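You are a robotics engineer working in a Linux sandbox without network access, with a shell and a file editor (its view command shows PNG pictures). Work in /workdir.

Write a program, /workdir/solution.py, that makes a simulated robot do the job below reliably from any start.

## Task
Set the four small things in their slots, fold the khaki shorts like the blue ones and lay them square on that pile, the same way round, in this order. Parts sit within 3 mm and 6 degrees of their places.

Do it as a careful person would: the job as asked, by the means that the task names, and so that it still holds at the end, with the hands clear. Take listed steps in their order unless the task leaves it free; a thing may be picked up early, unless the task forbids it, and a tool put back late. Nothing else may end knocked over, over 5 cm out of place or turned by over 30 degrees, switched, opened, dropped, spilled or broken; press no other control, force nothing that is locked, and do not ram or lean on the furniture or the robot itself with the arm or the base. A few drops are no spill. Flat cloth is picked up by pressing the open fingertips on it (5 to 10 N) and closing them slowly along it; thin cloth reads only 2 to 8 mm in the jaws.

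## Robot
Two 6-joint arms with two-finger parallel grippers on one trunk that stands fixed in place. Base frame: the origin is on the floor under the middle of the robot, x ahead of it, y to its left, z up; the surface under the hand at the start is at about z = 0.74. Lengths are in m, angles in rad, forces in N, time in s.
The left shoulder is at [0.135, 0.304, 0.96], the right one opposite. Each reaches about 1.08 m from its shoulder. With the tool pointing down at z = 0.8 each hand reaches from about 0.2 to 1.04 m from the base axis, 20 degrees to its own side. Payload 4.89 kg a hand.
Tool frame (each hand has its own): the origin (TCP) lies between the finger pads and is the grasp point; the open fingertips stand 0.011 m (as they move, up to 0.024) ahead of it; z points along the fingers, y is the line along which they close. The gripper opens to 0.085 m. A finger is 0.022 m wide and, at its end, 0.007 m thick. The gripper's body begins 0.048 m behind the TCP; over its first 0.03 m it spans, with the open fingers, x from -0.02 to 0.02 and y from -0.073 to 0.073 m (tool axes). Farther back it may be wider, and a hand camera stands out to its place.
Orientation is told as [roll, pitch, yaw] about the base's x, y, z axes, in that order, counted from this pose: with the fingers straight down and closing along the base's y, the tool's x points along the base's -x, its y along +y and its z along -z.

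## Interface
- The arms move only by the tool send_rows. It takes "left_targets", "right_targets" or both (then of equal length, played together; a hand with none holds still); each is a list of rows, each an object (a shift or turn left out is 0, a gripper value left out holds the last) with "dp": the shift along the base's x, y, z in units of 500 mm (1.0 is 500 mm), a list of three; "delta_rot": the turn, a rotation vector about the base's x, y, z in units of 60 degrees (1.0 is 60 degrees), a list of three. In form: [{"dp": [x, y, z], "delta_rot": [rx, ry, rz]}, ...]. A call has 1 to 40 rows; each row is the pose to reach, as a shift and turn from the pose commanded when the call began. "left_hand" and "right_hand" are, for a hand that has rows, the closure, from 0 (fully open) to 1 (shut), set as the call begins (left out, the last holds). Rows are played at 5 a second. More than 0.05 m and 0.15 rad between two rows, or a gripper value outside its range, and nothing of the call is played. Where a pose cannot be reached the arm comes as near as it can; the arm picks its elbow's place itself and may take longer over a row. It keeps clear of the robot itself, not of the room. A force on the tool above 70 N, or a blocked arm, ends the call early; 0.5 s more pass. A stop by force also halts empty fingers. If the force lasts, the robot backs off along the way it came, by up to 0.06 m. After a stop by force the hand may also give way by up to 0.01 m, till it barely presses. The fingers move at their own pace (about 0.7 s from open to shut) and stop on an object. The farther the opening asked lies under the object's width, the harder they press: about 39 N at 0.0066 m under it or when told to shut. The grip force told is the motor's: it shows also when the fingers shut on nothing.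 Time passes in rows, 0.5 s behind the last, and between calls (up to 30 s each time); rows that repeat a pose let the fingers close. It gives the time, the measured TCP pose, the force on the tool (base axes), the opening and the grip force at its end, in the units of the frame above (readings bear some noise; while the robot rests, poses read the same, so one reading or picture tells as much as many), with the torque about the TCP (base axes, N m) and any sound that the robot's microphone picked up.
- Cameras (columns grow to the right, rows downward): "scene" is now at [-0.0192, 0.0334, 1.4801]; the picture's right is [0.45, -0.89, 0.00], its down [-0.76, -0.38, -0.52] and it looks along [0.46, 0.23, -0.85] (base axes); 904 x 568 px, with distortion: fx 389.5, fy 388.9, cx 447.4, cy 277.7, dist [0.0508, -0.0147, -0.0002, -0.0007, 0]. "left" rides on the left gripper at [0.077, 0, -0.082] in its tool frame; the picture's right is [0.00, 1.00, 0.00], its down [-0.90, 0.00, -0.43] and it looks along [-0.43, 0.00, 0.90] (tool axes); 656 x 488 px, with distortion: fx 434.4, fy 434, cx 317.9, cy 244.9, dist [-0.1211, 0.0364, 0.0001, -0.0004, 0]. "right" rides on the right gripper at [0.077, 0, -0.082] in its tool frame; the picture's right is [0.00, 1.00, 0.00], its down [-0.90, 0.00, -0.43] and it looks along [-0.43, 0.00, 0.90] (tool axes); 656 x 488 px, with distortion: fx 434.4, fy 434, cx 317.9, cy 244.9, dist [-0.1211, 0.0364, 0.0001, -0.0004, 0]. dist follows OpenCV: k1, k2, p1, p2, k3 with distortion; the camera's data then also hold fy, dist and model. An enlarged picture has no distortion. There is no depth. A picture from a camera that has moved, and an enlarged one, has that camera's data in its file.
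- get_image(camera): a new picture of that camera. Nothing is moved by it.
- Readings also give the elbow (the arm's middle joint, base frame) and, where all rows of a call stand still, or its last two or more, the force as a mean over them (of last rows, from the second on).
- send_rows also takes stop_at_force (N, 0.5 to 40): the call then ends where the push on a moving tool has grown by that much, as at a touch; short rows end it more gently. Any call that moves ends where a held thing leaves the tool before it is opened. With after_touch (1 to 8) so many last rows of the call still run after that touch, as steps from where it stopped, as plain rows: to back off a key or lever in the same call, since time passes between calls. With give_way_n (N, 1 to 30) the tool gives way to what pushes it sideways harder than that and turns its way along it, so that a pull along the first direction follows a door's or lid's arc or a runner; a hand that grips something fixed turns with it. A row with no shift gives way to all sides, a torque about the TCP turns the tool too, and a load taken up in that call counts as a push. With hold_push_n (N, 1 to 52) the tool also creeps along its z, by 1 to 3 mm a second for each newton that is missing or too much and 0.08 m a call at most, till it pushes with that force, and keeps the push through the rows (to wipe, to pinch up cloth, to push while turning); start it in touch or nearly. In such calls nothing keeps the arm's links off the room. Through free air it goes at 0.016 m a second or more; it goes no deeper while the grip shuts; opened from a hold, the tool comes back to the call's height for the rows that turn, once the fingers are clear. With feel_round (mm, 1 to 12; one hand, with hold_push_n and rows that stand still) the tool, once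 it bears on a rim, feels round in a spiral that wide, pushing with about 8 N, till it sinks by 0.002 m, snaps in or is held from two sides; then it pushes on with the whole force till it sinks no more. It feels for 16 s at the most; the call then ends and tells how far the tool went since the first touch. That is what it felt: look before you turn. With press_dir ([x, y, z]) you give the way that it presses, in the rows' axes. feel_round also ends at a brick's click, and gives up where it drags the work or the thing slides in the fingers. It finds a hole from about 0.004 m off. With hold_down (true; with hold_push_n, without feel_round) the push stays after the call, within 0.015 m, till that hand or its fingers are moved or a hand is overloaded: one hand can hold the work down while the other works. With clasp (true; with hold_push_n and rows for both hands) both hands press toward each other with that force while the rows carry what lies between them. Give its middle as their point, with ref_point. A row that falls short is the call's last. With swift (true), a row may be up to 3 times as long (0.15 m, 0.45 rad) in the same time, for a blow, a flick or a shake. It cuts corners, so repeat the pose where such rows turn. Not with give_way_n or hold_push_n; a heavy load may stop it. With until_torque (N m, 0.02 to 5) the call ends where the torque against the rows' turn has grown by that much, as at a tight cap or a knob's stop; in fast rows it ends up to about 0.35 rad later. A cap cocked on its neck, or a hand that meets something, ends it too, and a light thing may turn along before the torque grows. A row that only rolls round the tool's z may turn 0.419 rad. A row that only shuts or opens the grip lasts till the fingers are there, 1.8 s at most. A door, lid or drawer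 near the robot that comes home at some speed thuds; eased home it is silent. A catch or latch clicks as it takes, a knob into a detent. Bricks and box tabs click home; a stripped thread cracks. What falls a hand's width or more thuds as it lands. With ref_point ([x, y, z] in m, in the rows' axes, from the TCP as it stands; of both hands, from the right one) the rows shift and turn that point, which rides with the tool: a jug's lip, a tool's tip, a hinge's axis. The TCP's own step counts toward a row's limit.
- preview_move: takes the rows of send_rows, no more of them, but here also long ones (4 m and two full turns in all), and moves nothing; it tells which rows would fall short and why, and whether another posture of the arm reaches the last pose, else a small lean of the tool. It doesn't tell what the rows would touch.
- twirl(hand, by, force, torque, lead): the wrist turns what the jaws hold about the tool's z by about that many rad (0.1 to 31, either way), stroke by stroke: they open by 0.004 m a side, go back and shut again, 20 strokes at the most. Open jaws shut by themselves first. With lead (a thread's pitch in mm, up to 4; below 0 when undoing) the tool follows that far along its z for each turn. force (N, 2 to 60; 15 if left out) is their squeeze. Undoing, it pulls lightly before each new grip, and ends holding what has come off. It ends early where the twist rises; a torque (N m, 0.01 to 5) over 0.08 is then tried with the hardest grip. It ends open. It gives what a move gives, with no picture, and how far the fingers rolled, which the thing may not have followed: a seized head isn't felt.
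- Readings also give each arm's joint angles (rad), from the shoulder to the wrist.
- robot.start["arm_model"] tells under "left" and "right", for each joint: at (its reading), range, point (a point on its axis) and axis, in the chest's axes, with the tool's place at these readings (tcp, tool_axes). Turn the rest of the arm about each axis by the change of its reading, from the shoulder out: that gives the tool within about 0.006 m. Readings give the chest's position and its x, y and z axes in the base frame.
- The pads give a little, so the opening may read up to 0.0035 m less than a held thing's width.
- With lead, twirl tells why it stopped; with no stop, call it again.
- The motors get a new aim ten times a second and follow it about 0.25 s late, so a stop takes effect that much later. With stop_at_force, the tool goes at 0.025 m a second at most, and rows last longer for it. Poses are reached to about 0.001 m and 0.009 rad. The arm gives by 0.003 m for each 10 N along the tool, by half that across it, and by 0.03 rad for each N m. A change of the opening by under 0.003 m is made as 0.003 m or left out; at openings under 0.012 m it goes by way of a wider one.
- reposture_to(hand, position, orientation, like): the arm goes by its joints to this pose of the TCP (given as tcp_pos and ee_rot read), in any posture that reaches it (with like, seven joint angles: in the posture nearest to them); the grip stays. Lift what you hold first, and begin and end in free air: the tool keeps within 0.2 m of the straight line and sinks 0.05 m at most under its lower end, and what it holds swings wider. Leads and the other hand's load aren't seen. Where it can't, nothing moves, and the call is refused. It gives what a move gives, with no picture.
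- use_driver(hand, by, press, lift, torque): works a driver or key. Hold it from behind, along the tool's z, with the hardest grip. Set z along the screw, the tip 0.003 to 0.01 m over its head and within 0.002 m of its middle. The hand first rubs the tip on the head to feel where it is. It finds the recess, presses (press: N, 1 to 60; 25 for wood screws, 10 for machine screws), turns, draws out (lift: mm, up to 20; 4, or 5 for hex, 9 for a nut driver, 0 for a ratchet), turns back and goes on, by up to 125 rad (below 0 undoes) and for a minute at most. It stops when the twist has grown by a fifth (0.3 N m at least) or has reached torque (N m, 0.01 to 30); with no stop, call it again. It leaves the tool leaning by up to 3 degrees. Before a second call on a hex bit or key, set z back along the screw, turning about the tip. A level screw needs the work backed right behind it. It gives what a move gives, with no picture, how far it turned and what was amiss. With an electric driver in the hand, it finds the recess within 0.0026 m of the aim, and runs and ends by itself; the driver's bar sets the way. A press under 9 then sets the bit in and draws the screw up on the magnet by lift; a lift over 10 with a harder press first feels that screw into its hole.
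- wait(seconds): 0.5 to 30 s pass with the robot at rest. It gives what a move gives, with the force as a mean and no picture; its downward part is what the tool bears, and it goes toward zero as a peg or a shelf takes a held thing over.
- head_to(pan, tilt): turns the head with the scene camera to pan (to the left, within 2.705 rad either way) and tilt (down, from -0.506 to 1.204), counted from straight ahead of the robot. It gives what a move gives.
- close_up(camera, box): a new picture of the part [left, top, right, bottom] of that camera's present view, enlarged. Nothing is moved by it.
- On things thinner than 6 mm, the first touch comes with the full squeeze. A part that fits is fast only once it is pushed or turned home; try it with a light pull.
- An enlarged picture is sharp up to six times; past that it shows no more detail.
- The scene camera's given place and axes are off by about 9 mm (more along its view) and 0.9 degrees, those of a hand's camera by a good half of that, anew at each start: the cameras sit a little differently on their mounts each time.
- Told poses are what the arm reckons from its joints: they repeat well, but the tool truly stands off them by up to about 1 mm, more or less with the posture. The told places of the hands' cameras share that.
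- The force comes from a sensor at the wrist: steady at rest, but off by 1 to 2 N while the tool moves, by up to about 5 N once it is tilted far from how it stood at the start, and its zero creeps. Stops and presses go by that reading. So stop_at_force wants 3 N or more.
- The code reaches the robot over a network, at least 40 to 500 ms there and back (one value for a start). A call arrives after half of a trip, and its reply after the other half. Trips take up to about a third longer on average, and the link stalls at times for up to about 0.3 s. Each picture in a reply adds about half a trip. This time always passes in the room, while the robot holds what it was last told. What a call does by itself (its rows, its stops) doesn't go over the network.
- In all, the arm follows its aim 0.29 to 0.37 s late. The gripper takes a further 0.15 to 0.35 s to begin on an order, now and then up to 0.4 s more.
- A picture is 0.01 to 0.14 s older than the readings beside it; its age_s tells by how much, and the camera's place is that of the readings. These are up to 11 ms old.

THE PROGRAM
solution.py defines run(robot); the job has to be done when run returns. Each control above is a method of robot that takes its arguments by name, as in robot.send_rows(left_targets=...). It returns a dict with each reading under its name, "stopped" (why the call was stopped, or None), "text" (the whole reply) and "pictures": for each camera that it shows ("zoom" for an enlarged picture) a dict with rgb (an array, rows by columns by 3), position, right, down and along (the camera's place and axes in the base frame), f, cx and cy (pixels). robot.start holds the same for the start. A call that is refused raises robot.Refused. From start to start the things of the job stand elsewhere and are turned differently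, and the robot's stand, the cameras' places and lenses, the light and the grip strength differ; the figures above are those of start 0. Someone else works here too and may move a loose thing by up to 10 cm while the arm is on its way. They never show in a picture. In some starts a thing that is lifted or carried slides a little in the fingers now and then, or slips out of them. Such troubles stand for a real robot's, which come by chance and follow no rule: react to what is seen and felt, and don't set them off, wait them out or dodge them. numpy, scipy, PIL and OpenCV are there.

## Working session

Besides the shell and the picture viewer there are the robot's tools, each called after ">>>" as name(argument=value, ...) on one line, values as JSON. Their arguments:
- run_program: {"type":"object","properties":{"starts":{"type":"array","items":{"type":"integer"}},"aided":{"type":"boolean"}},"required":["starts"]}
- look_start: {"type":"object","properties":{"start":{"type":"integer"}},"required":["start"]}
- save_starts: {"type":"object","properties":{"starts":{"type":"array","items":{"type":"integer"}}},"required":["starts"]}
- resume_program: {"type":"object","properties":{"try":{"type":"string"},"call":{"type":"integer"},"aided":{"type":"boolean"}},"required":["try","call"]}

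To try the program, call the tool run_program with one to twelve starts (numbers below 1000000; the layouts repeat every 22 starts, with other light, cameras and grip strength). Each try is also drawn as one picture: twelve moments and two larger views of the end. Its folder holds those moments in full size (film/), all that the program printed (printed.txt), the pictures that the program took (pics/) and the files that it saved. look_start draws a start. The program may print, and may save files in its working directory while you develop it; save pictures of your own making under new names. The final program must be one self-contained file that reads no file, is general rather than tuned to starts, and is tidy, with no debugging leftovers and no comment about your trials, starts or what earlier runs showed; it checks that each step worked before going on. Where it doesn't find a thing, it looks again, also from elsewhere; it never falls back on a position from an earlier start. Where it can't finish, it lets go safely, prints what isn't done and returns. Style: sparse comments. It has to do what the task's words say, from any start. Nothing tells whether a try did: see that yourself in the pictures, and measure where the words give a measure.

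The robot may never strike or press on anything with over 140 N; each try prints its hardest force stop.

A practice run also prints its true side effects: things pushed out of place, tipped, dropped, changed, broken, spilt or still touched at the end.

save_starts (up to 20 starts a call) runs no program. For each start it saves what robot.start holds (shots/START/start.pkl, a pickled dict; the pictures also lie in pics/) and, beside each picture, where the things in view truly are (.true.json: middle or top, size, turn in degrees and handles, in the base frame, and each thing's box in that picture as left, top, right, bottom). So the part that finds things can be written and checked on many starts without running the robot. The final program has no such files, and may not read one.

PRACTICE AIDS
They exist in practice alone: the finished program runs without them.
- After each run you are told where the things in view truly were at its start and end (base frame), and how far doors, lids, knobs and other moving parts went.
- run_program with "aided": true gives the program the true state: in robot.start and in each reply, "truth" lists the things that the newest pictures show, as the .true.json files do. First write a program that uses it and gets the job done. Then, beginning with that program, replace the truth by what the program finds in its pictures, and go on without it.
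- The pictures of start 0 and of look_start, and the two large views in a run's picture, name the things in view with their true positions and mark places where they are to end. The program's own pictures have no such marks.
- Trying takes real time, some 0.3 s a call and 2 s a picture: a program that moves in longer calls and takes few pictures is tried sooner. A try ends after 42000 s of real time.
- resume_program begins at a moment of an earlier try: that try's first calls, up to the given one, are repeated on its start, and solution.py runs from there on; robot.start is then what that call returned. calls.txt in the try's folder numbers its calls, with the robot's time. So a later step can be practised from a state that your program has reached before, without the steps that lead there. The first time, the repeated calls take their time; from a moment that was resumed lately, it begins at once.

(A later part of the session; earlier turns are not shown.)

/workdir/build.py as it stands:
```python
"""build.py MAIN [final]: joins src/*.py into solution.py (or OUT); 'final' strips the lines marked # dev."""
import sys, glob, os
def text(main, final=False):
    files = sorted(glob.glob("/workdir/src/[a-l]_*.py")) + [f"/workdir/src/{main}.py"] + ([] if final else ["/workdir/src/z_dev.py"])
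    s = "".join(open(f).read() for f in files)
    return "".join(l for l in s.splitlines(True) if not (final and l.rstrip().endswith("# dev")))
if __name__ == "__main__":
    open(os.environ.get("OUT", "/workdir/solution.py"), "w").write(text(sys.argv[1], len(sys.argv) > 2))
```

```bash
cd /workdir; cat src/a_core.py; cat src/m_dev1.py; cat src/z_dev.py
```

```text
"""Seats four small parts in their caddy, then folds the khaki shorts and lays them on the blue pile."""
from itertools import product

import cv2
import numpy as np
from scipy.ndimage import label
from scipy.optimize import least_squares
from scipy.spatial.transform import Rotation as Rot

HANDS = ("left", "right")
SIDE = {"left": 1, "right": -1}
OTHER = {"left": "right", "right": "left"}
SHOULDER = {"left": np.array([0.06, 0.42, 0.96]), "right": np.array([0.06, -0.42, 0.96])}
DOWN = np.diag([-1.0, 1.0, -1.0])
UP = np.array([0.0, 0.0, 1.0])
LENS = np.array([0.077, 0, -0.082])
LENS_AXES = np.array([[0, -0.902, -0.431], [1, 0, 0], [0, -0.431, 0.902]])
FAST = dict(step=0.12, swing=0.36)
TABLE = 0.74


class Trouble(Exception):
    pass


# ---------------------------------------------------------------- geometry

def unit(v):
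    return np.asarray(v) / np.linalg.norm(v)


def rot2(a):
    return np.array([[np.cos(a), -np.sin(a)], [np.sin(a), np.cos(a)]])


def heading(v):
    return np.arctan2(v[1], v[0])


def at(xy, z):
    return np.array([xy[0], xy[1], z])


def turn(v):
    return Rot.from_rotvec(v).as_matrix()


def spin(a):
    return turn([0, 0, a])


def rotvec(R):
    return Rot.from_matrix(R).as_rotvec()


def angle(Ra, Rb):
    return np.linalg.norm(rotvec(Rb @ Ra.T))


def blend(Ra, Rb, s):
    return turn(rotvec(Rb @ Ra.T) * s) @ Ra


def aim(azimuth, tilt=0.0, roll=0.0):
    """Tool axes with the fingers tilted from straight down toward an azimuth."""
    return spin(azimuth) @ turn([0, -tilt, 0]) @ DOWN @ spin(roll)


def fingertip(width):
    return np.interp(width, [0.02, 0.043, 0.06, 0.075, 0.085], [0.025, 0.0235, 0.0205, 0.016, 0.012])


def closure(width):
    return float(np.clip(1 - width / 0.085, 0, 1))


def posture(h, p, R):
    """The arm's stretch (0.817 at most), azimuth and last joint's angle at a pose."""
    w = np.asarray(p) - 0.242 * R[:, 2] - SHOULDER[h]
    azimuth = heading(w) + SIDE[h] * np.arcsin(min(1, 0.134 / np.hypot(w[0], w[1])))
    axis = unit(np.cross(R[:, 2], [-np.sin(azimuth), np.cos(azimuth), 1e-6]))
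    w = w - 0.1 * axis
    return np.hypot(w[:2] @ rot2(azimuth)[:, 0], w[2]), azimuth, np.arctan2(np.cross(axis, R[:, 0]) @ R[:, 2], -axis @ R[:, 0])


def outward(azimuth, a):
    return turn(a * np.array([np.sin(azimuth), -np.cos(azimuth), 0]))


def leaned(h, p, R):
    """R, leaned outward as far as the arm needs to reach p."""
    azimuth = posture(h, p, R)[1]
    return min((outward(azimuth, a) @ R for a in np.arange(0, 1.5, 0.04)), key=lambda Q: max(0.8, posture(h, p, Q)[0]))


def pitched(h, p, R):
    """R, turned about the line along which the jaws close as far as the arm needs to reach p."""
    return min((R @ turn([0, a, 0]) for a in sorted(np.arange(-0.8, 0.81, 0.04), key=abs)), key=lambda Q: max(0.8, posture(h, p, Q)[0]))


def nearest(h, p, R, limit=0.803):
    """The pose, leaned and then drawn in toward the shoulder till the arm reaches it."""
    Q = leaned(h, p, R)
    while posture(h, p, Q)[0] > limit:
        p = p - 0.002 * unit(at(p - SHOULDER[h], 0))
    return p, Q


def reaches(h, p, R):
    stretch, _, wrist = posture(h, p, R)
    return 0.2 < stretch <= 0.803 and abs(wrist) < 2.8


def eye(h, target, distance, swivel=0.0, slant=0.44):
    """A pose from which the hand's camera looks at a point."""
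    azimuth = heading(target - SHOULDER[h])
    poses = []
    for a in np.arange(0, 1.2, 0.04):
        R = outward(azimuth, a) @ aim(azimuth + swivel, slant - 0.44)
        poses.append((target - R @ (LENS + distance * LENS_AXES[:, 2]), R))
    return min(poses, key=lambda pose: max(0.79, posture(h, *pose)[0]))


def parked(h):
    return np.array([0.42, 0.6 * SIDE[h], 1.13]), aim(0.3 * SIDE[h])


# ---------------------------------------------------------------- the robot

class Bot:
    def __init__(self, robot):
        self.robot = robot
        self.state = dict(robot.start)
        self.pose = {h: self.measured(h) for h in HANDS}
        self.mount = {camera: np.zeros(6) for camera in HANDS + ("scene",)}

    def measured(self, h):
        return np.array(self.state[h + "_tcp_pos"], float), Rot.from_euler("xyz", self.state[h + "_ee_rot"]).as_matrix() @ DOWN

    def width(self, h):
        return self.state[h + "_width"]

    def call(self, name, **args):
        self.state.update(getattr(self.robot, name)(**args))
        return self.state

    def look(self, camera):
        view = View(self.call("get_image", camera=camera)["pictures"][camera], self.mount[camera])
        if camera in HANDS:
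            view.hidden = jaws(view, self.width(camera))
        trace(self, "pic", camera)  # dev
        return view

    def rows(self, h, start, goal, step, swing, least=1):
        """Poses from start to goal; a long roll goes the way that the last joint allows."""
        (p, R), (q, Q) = start, goal
        a, b = posture(h, p, R)[2], posture(h, q, Q)[2]
        if abs(b - a) < 2.5:
            a = b = 0
        R, Q = R @ spin(a), Q @ spin(b)
        n = int(max(least, np.ceil(max(np.linalg.norm(q - p) / step, (angle(R, Q) + abs(b - a)) / swing) - 1e-6)))
        return [(p + (q - p) * s, blend(R, Q, s) @ spin(-a - (b - a) * s)) for s in np.arange(1, n + 1) / n]

    def move(self, *stops, step=0.045, swing=0.14, rows=1, rest=0, grip=None, **options):
        """Takes the hands through the stops, each a dict of poses. Returns why it was stopped, if it was."""
        paths = {h: [self.pose[h]] for h in HANDS if h in stops[0]}
        for stop in stops:
            legs = lambda n: {h: self.rows(h, paths[h][-1], stop[h], step, swing, n) for h in paths}
            for h, leg in legs(max(map(len, legs(stop.get("rows", rows)).values()))).items():
                paths[h] += leg
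        return self.play({h: path[1:] + path[-1:] * rest for h, path in paths.items()}, grip, **options)

    def row(self, h, p, R):
        p0, R0 = self.pose[h]
        return {"dp": ((p - p0) / 0.5).tolist(), "delta_rot": (rotvec(R @ R0.T) / (np.pi / 3)).tolist()}

    def preview(self, h, *poses):
        return self.robot.preview_move(**{h + "_targets": [self.row(h, *pose) for pose in poses]})["text"]

    def clear(self, h, p, R):
        """Whether the arm gets to a pose without meeting the robot itself."""
        return "would meet" not in self.preview(h, (p, R @ spin(posture(h, p, R)[2])))

    def play(self, paths, grip=None, **options):
        """Sends the rows. A row that falls short ends a call; if it was nearly reached, the rest is sent anew."""
        stopped = None
        while all(paths.values()) and not stopped:
            count = min(next((i for i, (_, R) in enumerate(path[:40]) if angle(self.pose[h][1], R) > 2.8), min(len(path), 40)) for h, path in paths.items())
            args = {h + "_hand": closure(width) for h, width in (grip or {}).items()}
            for h, path in paths.items():
                args[h + "_targets"] = [self.row(h, *pose) for pose in path[:count]]
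                if any(np.linalg.norm(p - q) > 0.049 or angle(Q, R) > 0.147 for (q, Q), (p, R) in zip([self.pose[h]] + path, path[:count])):
                    args["swift"] = True
            stopped = self.call("send_rows", **args, **options)["stopped"]
            got = {h: self.measured(h) for h in paths}
            misses = np.max([[max(np.linalg.norm(p - got[h][0]), 0.1 * angle(R, got[h][1])) for p, R in path[:count]] for h, path in paths.items()], 0)
            arrived = misses[-1] < 0.008 and not stopped and "hold_push_n" not in options
            self.pose.update({h: path[count - 1] for h, path in paths.items()} if arrived else got)
            if not (arrived or stopped or options):
                count, stopped = 1 + misses.argmin(), "out of reach" if misses.min() > 0.04 else None
                trace(self, "ASTRAY", count, len(misses), misses.min(), self.state["text"][self.state["text"].find("short") - 30:][:200].replace("\n", " "))  # dev
            elif "short" in self.state["text"].replace("shorts", ""): trace(self, "SHORT", self.state["text"][self.state["text"].find("short") - 30:][:200].replace("\n", " "))  # dev
            if stopped and "stop_at_force" not in options: trace(self, "STOPPED", stopped)  # dev
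            paths, grip = {h: path[count:] for h, path in paths.items()}, None
        return stopped

    def go(self, h, *poses, grip=None, **options):
        return self.move(*({h: pose} for pose in poses), grip=None if grip is None else {h: grip}, **options)

    def shifted(self, h, by):
        return self.pose[h][0] + by, self.pose[h][1]

    def jaw(self, h, width, **options):
        return self.go(h, self.pose[h], grip=width, rows=3, **options)


VARIANTS = {
    154: dict(), 155: dict(bite=.03, site=0), 156: dict(wipe=.008, wipe2=.009, sag=.2), 157: dict(wipe=.014, wipe2=.015), 158: dict(bite=.03, wipe=.008), 159: dict(sag=.2),
    160: dict(bite=.022, short=.02), 163: dict(bite=.03, wipe=.014, inset=.02), 164: dict(bite=.03, inset=.035), 166: dict(), 168: dict(wipe=.008, wipe2=.009, inset=.02), 169: dict(bite=.022, short=.02, sag=.2)}


def run(robot):
    dev_open(); V.update(VARIANTS.get(dev_start(), {}))
    try:
        b = Bot(robot); kit = Kit(b)
        kit.survey()
        kit.seat_all(); trace(b, "done", kit.done)
        sh = Shorts(b, kit); t0 = b.state["clock"]; LIMIT[0] = t0 + 270
        while b.state["clock"] - t0 < 125:
            try:
                sh.attempt(0.03); trace(b, "NEAT"); break
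            except Trouble as e:
                trace(b, "TROUBLE", e); sh.put_down()
        LIMIT[0] = 1e9
        b.go("left", b.shifted("left", 0.05 * UP), parked("left"), **FAST)
        kit.verify(); trace(b, "verified", kit.done)
    except Exception:
        LOG[0].write(traceback.format_exc()); print(traceback.format_exc()[-120:])


import json, os, time, traceback
LIMIT = [1e9]; LOG = [None]; T0 = time.time()
def trace(b, *a):
    if LOG[0] is None: return
    if b.state['clock'] > LIMIT[0]: raise TimeoutError
    s = b.state; r = lambda v, n=3: np.round(v, n).tolist()
    f = lambda v: r(v, 4) if isinstance(v, (np.ndarray, float, np.floating)) else v
    if a[0] == "pic":
        LOG[1].write(json.dumps(dict(t=s["clock"], cam=a[1], mount=b.mount[a[1]].tolist(), truth=s.get("truth"), **{k: s[k] for k in s if k.endswith(("_tcp_pos", "_ee_rot", "_width", "_force"))})) + "\n"); LOG[1].flush(); return
    print(f"[{s['clock']:.1f}|{time.time() - T0:.0f}]", *map(f, a), "| L", r(s["left_tcp_pos"]), r(s["left_force"], 1), s["left_width"], "R", r(s["right_tcp_pos"]), r(s["right_force"], 1), s["right_width"], (s["stopped"] or "")[:90], file=LOG[0], flush=True)
def dev_open():
    LOG[:] = open("log.txt", "w"), open("pics.jsonl", "w")
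def dev_start():
    return int(os.getcwd().split("start")[-1])
PEEK = [True]
def peek(b, cam):
    if PEEK[0]: b.look(cam)
def watch(sh, stops, headings):
    if not PEEK[0]: return stops
    b = sh.bot; p = at(sh.pile[:2] + [0, -0.15], 0.77); R = aim(heading(p - [0.5, 0.2, 0]), 1.35)
    b.go("right", nearest("right", np.array([max(0.55, sh.middle[0] - 0.1), sh.middle[1] + 0.03, 1.2]), R), **FAST)
    for i, j in ((0, 9), (9, 15), (15, 20)):
        sh.bring(*stops[i:j], step=0.04); trace(b, "towing", headings[j - 1]); peek(b, "right")
    return stops[20:]
```

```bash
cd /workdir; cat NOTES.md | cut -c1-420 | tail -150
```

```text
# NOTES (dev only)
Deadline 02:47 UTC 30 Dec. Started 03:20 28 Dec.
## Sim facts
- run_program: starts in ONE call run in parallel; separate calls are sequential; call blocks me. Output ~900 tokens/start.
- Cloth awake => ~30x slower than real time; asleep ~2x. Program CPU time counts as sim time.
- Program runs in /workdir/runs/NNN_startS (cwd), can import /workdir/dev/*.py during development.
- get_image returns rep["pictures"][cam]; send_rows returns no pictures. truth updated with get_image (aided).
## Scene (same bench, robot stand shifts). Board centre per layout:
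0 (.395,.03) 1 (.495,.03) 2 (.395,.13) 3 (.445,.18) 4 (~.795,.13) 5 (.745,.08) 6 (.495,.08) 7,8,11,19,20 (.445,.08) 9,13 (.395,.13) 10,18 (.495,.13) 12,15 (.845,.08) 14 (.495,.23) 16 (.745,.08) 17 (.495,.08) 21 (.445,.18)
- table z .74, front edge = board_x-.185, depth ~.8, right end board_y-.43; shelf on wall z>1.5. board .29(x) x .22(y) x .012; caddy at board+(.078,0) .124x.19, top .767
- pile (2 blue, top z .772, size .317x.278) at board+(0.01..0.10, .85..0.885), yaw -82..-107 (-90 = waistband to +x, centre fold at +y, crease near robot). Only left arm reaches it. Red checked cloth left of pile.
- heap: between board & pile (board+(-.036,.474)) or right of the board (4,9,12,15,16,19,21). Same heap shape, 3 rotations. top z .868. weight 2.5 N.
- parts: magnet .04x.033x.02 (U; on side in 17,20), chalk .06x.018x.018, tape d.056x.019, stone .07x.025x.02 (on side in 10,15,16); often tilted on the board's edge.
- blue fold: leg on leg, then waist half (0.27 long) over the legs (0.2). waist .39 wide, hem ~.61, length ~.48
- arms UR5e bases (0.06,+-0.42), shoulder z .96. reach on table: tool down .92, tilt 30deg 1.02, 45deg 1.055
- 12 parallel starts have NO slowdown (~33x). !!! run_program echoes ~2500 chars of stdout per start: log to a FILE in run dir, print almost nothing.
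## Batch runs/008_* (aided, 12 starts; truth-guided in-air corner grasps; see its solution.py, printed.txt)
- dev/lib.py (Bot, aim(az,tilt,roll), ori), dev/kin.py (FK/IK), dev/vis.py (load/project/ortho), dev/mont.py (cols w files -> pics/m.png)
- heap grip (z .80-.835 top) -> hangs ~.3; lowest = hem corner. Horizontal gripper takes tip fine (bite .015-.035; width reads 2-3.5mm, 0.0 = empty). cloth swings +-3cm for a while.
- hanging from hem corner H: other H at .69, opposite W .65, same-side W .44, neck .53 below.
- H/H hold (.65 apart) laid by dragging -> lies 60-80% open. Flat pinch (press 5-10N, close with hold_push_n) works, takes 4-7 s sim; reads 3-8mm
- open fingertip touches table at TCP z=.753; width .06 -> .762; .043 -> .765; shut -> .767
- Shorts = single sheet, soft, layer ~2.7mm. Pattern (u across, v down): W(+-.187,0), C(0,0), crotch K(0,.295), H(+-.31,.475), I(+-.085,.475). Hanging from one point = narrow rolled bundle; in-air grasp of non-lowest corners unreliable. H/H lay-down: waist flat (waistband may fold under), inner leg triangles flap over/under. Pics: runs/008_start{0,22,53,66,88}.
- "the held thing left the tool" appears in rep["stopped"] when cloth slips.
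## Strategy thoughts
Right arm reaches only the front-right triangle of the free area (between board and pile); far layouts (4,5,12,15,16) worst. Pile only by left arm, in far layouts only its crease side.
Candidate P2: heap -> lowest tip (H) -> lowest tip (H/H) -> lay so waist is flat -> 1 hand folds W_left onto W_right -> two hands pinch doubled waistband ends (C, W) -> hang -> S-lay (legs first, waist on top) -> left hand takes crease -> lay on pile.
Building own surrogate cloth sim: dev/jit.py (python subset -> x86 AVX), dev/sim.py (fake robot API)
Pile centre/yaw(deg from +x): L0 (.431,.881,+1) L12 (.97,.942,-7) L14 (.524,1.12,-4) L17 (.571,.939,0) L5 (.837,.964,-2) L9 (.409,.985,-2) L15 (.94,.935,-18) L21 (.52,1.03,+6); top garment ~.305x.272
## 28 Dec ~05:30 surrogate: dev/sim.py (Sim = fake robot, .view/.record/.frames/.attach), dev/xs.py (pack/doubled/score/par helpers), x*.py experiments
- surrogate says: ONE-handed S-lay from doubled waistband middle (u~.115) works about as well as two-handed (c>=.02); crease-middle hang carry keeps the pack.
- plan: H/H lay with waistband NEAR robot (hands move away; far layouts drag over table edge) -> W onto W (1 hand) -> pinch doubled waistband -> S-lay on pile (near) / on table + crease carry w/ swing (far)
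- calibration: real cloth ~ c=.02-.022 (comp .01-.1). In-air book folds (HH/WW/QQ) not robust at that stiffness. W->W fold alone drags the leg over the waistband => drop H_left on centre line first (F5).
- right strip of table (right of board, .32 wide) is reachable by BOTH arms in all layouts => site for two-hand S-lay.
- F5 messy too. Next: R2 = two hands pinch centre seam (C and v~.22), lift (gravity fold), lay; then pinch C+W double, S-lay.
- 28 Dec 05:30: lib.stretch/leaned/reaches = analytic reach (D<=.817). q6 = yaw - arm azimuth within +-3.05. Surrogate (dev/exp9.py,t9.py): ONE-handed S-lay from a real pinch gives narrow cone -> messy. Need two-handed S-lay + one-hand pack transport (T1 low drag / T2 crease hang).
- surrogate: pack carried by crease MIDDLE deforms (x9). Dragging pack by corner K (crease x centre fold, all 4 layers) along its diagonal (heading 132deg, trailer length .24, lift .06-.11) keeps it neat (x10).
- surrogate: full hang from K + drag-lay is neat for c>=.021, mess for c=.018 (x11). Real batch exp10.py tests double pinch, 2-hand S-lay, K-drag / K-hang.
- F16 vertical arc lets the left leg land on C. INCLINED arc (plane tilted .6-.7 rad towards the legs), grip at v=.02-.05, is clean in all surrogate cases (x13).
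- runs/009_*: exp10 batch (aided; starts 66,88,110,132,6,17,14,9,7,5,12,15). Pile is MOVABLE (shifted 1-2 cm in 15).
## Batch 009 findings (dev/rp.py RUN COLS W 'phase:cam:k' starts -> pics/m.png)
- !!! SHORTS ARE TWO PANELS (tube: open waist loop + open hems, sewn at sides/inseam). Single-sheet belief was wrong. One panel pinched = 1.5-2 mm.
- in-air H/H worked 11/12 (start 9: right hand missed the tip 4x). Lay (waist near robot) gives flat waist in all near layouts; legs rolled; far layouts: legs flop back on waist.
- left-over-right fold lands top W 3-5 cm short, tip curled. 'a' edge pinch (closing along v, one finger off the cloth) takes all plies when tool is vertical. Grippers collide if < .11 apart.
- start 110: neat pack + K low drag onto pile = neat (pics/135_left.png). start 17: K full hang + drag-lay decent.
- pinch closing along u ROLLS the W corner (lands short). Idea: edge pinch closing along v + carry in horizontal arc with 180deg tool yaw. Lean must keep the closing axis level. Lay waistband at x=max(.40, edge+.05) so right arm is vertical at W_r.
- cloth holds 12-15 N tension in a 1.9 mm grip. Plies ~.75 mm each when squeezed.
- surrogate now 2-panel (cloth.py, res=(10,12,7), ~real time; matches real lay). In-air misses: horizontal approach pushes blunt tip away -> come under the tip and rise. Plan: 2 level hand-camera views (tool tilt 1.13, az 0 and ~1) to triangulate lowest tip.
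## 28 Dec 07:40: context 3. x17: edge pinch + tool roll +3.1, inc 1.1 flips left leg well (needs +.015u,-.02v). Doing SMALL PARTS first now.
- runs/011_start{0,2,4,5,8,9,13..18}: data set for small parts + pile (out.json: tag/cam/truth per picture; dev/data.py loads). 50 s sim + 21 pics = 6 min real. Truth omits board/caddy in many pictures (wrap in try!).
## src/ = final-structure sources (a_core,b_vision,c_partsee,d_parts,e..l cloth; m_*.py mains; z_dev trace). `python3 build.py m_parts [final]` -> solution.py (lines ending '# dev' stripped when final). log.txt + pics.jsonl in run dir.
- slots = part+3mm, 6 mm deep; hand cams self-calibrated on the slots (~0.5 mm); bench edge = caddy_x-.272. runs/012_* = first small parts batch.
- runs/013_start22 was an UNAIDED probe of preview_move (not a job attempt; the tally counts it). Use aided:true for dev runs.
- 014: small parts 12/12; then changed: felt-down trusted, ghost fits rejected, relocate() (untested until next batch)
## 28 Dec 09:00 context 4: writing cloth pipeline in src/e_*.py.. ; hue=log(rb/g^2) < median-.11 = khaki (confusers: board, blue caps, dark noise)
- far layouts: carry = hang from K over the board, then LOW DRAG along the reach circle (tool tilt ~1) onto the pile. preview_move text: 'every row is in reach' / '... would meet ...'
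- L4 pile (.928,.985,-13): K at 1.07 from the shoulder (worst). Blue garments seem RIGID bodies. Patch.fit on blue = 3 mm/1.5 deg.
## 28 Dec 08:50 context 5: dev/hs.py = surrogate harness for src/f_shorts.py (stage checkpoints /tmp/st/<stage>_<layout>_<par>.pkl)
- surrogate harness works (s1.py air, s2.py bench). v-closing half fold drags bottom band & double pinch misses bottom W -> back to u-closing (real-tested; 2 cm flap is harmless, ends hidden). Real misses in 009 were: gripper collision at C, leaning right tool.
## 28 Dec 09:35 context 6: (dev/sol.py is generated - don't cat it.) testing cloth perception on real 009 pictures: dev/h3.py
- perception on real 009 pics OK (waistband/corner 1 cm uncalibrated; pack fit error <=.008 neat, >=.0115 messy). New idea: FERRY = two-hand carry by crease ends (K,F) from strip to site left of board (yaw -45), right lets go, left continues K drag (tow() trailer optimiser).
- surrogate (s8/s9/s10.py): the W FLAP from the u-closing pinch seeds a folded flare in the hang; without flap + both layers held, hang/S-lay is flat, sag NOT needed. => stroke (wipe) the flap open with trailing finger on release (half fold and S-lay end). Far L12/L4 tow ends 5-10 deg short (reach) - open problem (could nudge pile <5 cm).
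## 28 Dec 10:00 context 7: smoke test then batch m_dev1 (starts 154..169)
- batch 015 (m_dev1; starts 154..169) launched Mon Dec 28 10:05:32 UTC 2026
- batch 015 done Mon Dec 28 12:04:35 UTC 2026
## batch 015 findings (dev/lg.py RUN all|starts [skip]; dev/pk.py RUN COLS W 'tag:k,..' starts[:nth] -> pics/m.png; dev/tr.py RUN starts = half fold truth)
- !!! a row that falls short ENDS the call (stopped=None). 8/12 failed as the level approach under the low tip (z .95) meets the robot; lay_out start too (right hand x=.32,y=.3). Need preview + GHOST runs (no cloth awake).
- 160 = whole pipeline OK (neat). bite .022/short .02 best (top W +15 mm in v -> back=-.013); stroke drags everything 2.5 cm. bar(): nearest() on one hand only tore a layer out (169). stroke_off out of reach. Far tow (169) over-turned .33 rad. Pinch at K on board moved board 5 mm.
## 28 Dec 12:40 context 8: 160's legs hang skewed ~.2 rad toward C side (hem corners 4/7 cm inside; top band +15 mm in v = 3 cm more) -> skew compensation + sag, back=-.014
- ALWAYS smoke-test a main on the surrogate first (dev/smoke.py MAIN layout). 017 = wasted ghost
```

```bash
cd /workdir; cat src/e_clothsee.py; cat src/m_ghost.py; cat dev/smoke.py
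```

```text
# ---------------------------------------------------------------- seeing cloth

PILE_TOP = 0.772
# the shorts' half width against the distance below the waistband
WAIST, SEAM = 0.187, ([0, 0.04, 0.1, 0.16, 0.22, 0.27, 0.33, 0.475], [0.187, 0.187, 0.216, 0.243, 0.264, 0.277, 0.289, 0.31])
# outline of folded shorts: x runs from the crease to the waistband, y toward the centre fold
FOLDED = np.array([[-0.136, 0.1525], [0.136, 0.1525], [0.136, -0.0345], [0.096, -0.0345], [0.067, -0.0485], [0.067, -0.1575], [-0.078, -0.1365], [-0.136, -0.1245]])


def greenness(view):
    """How much greener each pixel is than wood and wall, and which pixels are bluish."""
    L = logs(view.rgb, 1.2)
    green, warm = L @ np.float32([-1, 2, -1]), L[..., 0] - L[..., 2]
    lit = (L[..., 1] > np.log(22)) & ~view.hidden
    bluish = warm < np.percentile(warm[lit], 70) - 0.65
    return (green - np.percentile(green[lit & ~bluish], 25)) * (L[..., 1] > np.log(12)) * ~view.hidden, bluish


def tidy(mask, radius=2):
    return cv2.morphologyEx(cv2.morphologyEx(np.uint8(mask), cv2.MORPH_OPEN, disc(radius)), cv2.MORPH_CLOSE, disc(radius))


def biggest(mask, within=None):
    """The connected piece of a mask that has the most pixels (within a region), with its holes filled."""
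    count, labels = cv2.connectedComponents(np.uint8(mask))
    votes = np.bincount(labels.ravel() if within is None else labels[within], minlength=count + 1)[1:]
    piece = np.uint8((labels == 1 + votes.argmax()) & (votes.max() > 0))
    return cv2.drawContours(piece, cv2.findContours(piece, cv2.RETR_EXTERNAL, cv2.CHAIN_APPROX_NONE)[0], -1, 1, -1)


def khaki(view, board):
    """The shorts' pixels. The board (given by its corners) has nearly their hue, but is paler."""
    green, bluish = greenness(view)
    mask = (green > 0.115) & ~bluish
    behind = cover(view, [board]) if ((board - view.pos) @ view.R[:, 2] > 0.02).all() else np.zeros_like(mask)
    sure = cv2.erode(np.uint8(mask & ~behind), disc(4)) > 0
    light = cv2.GaussianBlur(grey(view.rgb), (0, 0), 1.2)
    if sure.sum() > 500:
        behind &= (light > 1.15 * np.percentile(light[sure], 80)) | (green < 0.8 * np.median(green[sure]))
    return tidy(mask & ~behind, 3)


def blue(view):
    green, bluish = greenness(view)
    return tidy(bluish & (green < -0.03), 3)


def polygon_distance(xy, corners):
    """Distance to a polygon's outline, below zero inside."""
    a, d = xy[..., None, :] - corners, np.roll(corners, -1, 0) - corners
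    gap = np.linalg.norm(a - np.clip((a * d).sum(-1) / (d * d).sum(-1), 0, 1)[..., None] * d, axis=-1).min(-1)
    b = a - d
    winding = np.arctan2(a[..., 0] * b[..., 1] - a[..., 1] * b[..., 0], (a * b).sum(-1)).sum(-1)
    return np.where(abs(winding) > 3, -gap, gap)


class Patch:
    """The outline of something flat that lies between two heights."""

    def __init__(self, view, mask, low, high):
        self.area = 0
        contours = cv2.findContours(mask, cv2.RETR_EXTERNAL, cv2.CHAIN_APPROX_NONE)[0]
        if contours and len(contours[0]) > 60:
            px = contours[0][::3, 0]
            free = cv2.erode(np.uint8(~view.hidden), disc(5), borderValue=0)[px[:, 1], px[:, 0]] > 0
            along = np.roll(px, -2, 0) - np.roll(px, 2, 0)
            xy, beside = (view.plane(q, high)[:, :2] for q in (px, px + along[:, ::-1] * [-0.2, 0.2]))
            facing = ((beside - xy) * (view.pos[:2] - xy)).sum(1) > 0
            xy[facing] = view.plane(px, low)[facing, :2]
            shape = cv2.moments(np.float32(1000 * xy))
            self.area, self.middle = shape["m00"] / 1e6, np.array([shape["m10"], shape["m01"]]) / max(shape["m00"], 1) / 1000
            self.ring, self.points, self.whole = xy, xy[free], free.mean() > 0.97

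    def local(self, place):
        return (self.points - place[:2]) @ rot2(place[2])

    def fit(self, yaws):
        """Place (x, y, yaw) of the folded outline that suits the patch best, and the mean misfit."""
        misfit = lambda p: polygon_distance(self.local(p)[::2], FOLDED)
        fits = [least_squares(misfit, [*(self.middle - rot2(a) @ [-0.012, 0.018]), a], x_scale=[0.01, 0.01, 0.1], loss="soft_l1", f_scale=0.004, max_nfev=20) for a in yaws]
        best = min(fits, key=lambda fit: fit.cost)
        return best.x, abs(best.fun).mean()

    def corner(self, near, a, b):
        """The corner near a point, between two edges that run from it in the directions a and b."""
        for _ in range(3):
            d = (self.points - near) @ np.c_[a, b]
            first = d[(abs(d[:, 0] - 0.03) < 0.018) & (abs(d[:, 1]) < 0.04), 1]
            second = d[(abs(d[:, 1] - 0.024) < 0.012) & (abs(d[:, 0]) < 0.05), 0]
            near = near + (np.median(first) * b if len(first) > 2 else 0) + (np.median(second) * a if len(second) > 2 else 0)
        return near if min(len(first), len(second)) > 2 and np.linalg.norm(self.points - near, axis=1).min() < 0.025 else None

    def waistband(self, yaw):
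        """Left and right end of a waistband from which the shorts run in about the direction yaw."""
        v = np.arange(0.01, 0.09, 0.01)
        model = np.vstack([np.c_[np.zeros(21), np.linspace(-WAIST, WAIST, 21)]] + [np.c_[v, side * np.interp(v, *SEAM)] for side in (-1, 1)])
        options = []
        for a in yaw + np.arange(-0.6, 0.61, 0.06):
            xy = self.points @ rot2(a)
            for middle in xy[xy[:, 0] < xy[:, 0].min() + 0.08][::2]:
                options.append((np.minimum(np.linalg.norm(middle + model[:, None] - xy[::2], axis=2).min(1), 0.035).mean(), a, rot2(a) @ middle))
        error, a, middle = min(options, key=lambda option: option[0])
        down, left = rot2(a).T
        ends = [self.corner(middle + side * WAIST * left, -side * left, down) for side in (1, -1)]
        return (*ends, error)


def hanging_tip(groups, axis, height, bite):
    """Middle of the hanging cloth a bite above its lowest point, from (view, mask) pairs grouped by viewpoint."""
    zs = height + np.arange(-0.09, 0.16, 0.005)
    X = np.stack([grid(axis, (0.16, 0.16), z, 0.005) for z in zs])
    flat = X.reshape(-1, X.shape[2], 3)
    solid = np.all([np.mean([view.sample(flat, mask) for view, mask in group], 0) > 0.5 for group in groups], 0).reshape(X.shape[:3])
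    labels = label(solid)[0]
    if not solid.any():
        return None
    solid = labels == np.bincount(labels[solid]).argmax()
    low = np.flatnonzero(solid.sum((1, 2)) > 2)
    if len(low) < 12 or low[0] == 0:
        return None
    top = low[0] + round(bite / 0.005)
    labels = label(solid[:top + 1])[0]
    lobe = labels == np.bincount(labels[low[0]][solid[low[0]]]).argmax()
    return at(X[:top + 1][lobe].mean(0), zs[top])


class FakePatch:
    def __init__(s, sh):
        s.sh = sh; s.area = 0.07; s.whole = True; s.middle = sh.last
    def waistband(s, yaw):
        x, y = s.sh.last - [0.07, 0]
        return np.array([x + 0.005, y + 0.195]), np.array([x + 0.015, y - 0.175]), 0.003
    def corner(s, near, a, b):
        return near + [-0.012, -0.025]
    def fit(s, yaws):
        s.points = s.middle + FOLDED @ rot2(yaws[0]).T
        return np.array([*s.middle, yaws[0]]), 0.003
    def local(s, place):
        return FOLDED


def run(robot):
    global hanging_tip
    dev_open(); PEEK[0] = False; rng = np.random.default_rng(dev_start())
    try:
        b = Bot(robot); kit = Kit(b)
        kit.survey(); trace(b, "done", kit.done)
        sh = Shorts(b, kit)
        for _ in range(3):
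            try:
                h = sh.regain(); heap = b.pose[h][0][:2]; sh.hoist(h)
                b.go(OTHER[h], parked(OTHER[h]), **FAST)
                away = np.array([0.05, 0.95 * SIDE[h], 1.2])
                b.go(h, (np.array([0.45, 0.6 * SIDE[h], 1.4]), aim(0.4 * SIDE[h], 0.7, SIDE[h])), (away, aim(1.5 * SIDE[h], 0.3)), (at(away, 0.7), aim(1.5 * SIDE[h], 0.3)), **FAST)
                b.jaw(h, 0.085); b.go(h, (away, aim(1.5 * SIDE[h], 0.3)), parked(h), **FAST); break
            except Trouble as e:
                trace(b, "TROUBLE", e)
        trace(b, "thrown")
        n = [0, 0]
        def sil(x):
            b.look("scene")
            X = np.stack(np.meshgrid(x, np.arange(-0.4, 0.401, 0.005), np.arange(0.85, 1.5, 0.005), indexing="ij"), -1)[0]
            if sh.holds("left") and sh.holds("right"):
                n[1] += 1
                return (X[..., 2] > 1.14) & (abs(X[..., 1]) < (0.1 if n[1] == 1 and dev_start() % 2 else 0.19)), X
            n[0] += 1
            return (X[..., 2] > (1.2 if n[0] == 1 else 0.96)) & (abs(X[..., 1]) < 0.05), X
        sh.silhouette = sil
        hanging_tip = lambda groups, axis, height, bite: at(axis[:2] + rng.uniform(-1, 1, 2) * [0.04, 0.085], height + 0.025)
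        sh.holds = lambda h, least=0: b.width(h) < 0.02
        sh.cloth = lambda *a: FakePatch(sh)
        def pick():
            b.go(h, (at(heap, 0.84), pitched(h, at(heap, 0.81), aim(heading(heap - SHOULDER[h][:2])))), **FAST); b.jaw(h, 0); return h
        sh.pick_up = pick
        try:
            sh.attempt(0.03); trace(b, "NEAT")
        except Trouble as e:
            trace(b, "TROUBLE", e); LOG[0].write(traceback.format_exc())
        sh.put_down(); trace(b, "end")
    except Exception:
        LOG[0].write(traceback.format_exc()); print(traceback.format_exc()[-120:])
"""smoke.py MAIN layout [final]: runs a main on the surrogate with the small parts stubbed"""
import sys, os, importlib, subprocess
os.environ["OMP_NUM_THREADS"] = os.environ["OPENBLAS_NUM_THREADS"] = "1"
main, layout = sys.argv[1], int(sys.argv[2]); d = f"/tmp/smoke/x_start{154+layout}"; os.makedirs(d, exist_ok=True)
subprocess.run(f"OUT={d}/smk.py python3 build.py {main} {' '.join(sys.argv[3:4])}", shell=True, cwd="/workdir"); os.chdir(d); sys.path[:0] = [d, "/workdir/dev"]
import numpy as np, smk
from sim import Sim, HEAPR, sheet
from xs import PARS, score, txt
s = Sim(layout, 0, **PARS[1], res=(10, 12, 7)); bx, by = s.board
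s.c.flat((bx - .15, by + .45), 0); s.c.v[:] = 0; s.calm = 40
def survey(k):
    k.caddy = np.array([bx + .078, by, 0]); k.edge = -.272; k.bot.move({h: smk.parked(h) for h in smk.HANDS}, **smk.FAST)
smk.Kit.survey = survey; smk.Kit.seat_all = lambda k: k.done.update(smk.PARTS); smk.Kit.verify = lambda k: None
smk.run(s); print(layout, round(s.t), txt(score(s)), len(s.short), s.short[:6])
if os.path.exists("log.txt"): print("".join(l[:110].split("| L")[0] + ("" if l.startswith("[") else "\n") for l in open("log.txt")))
```

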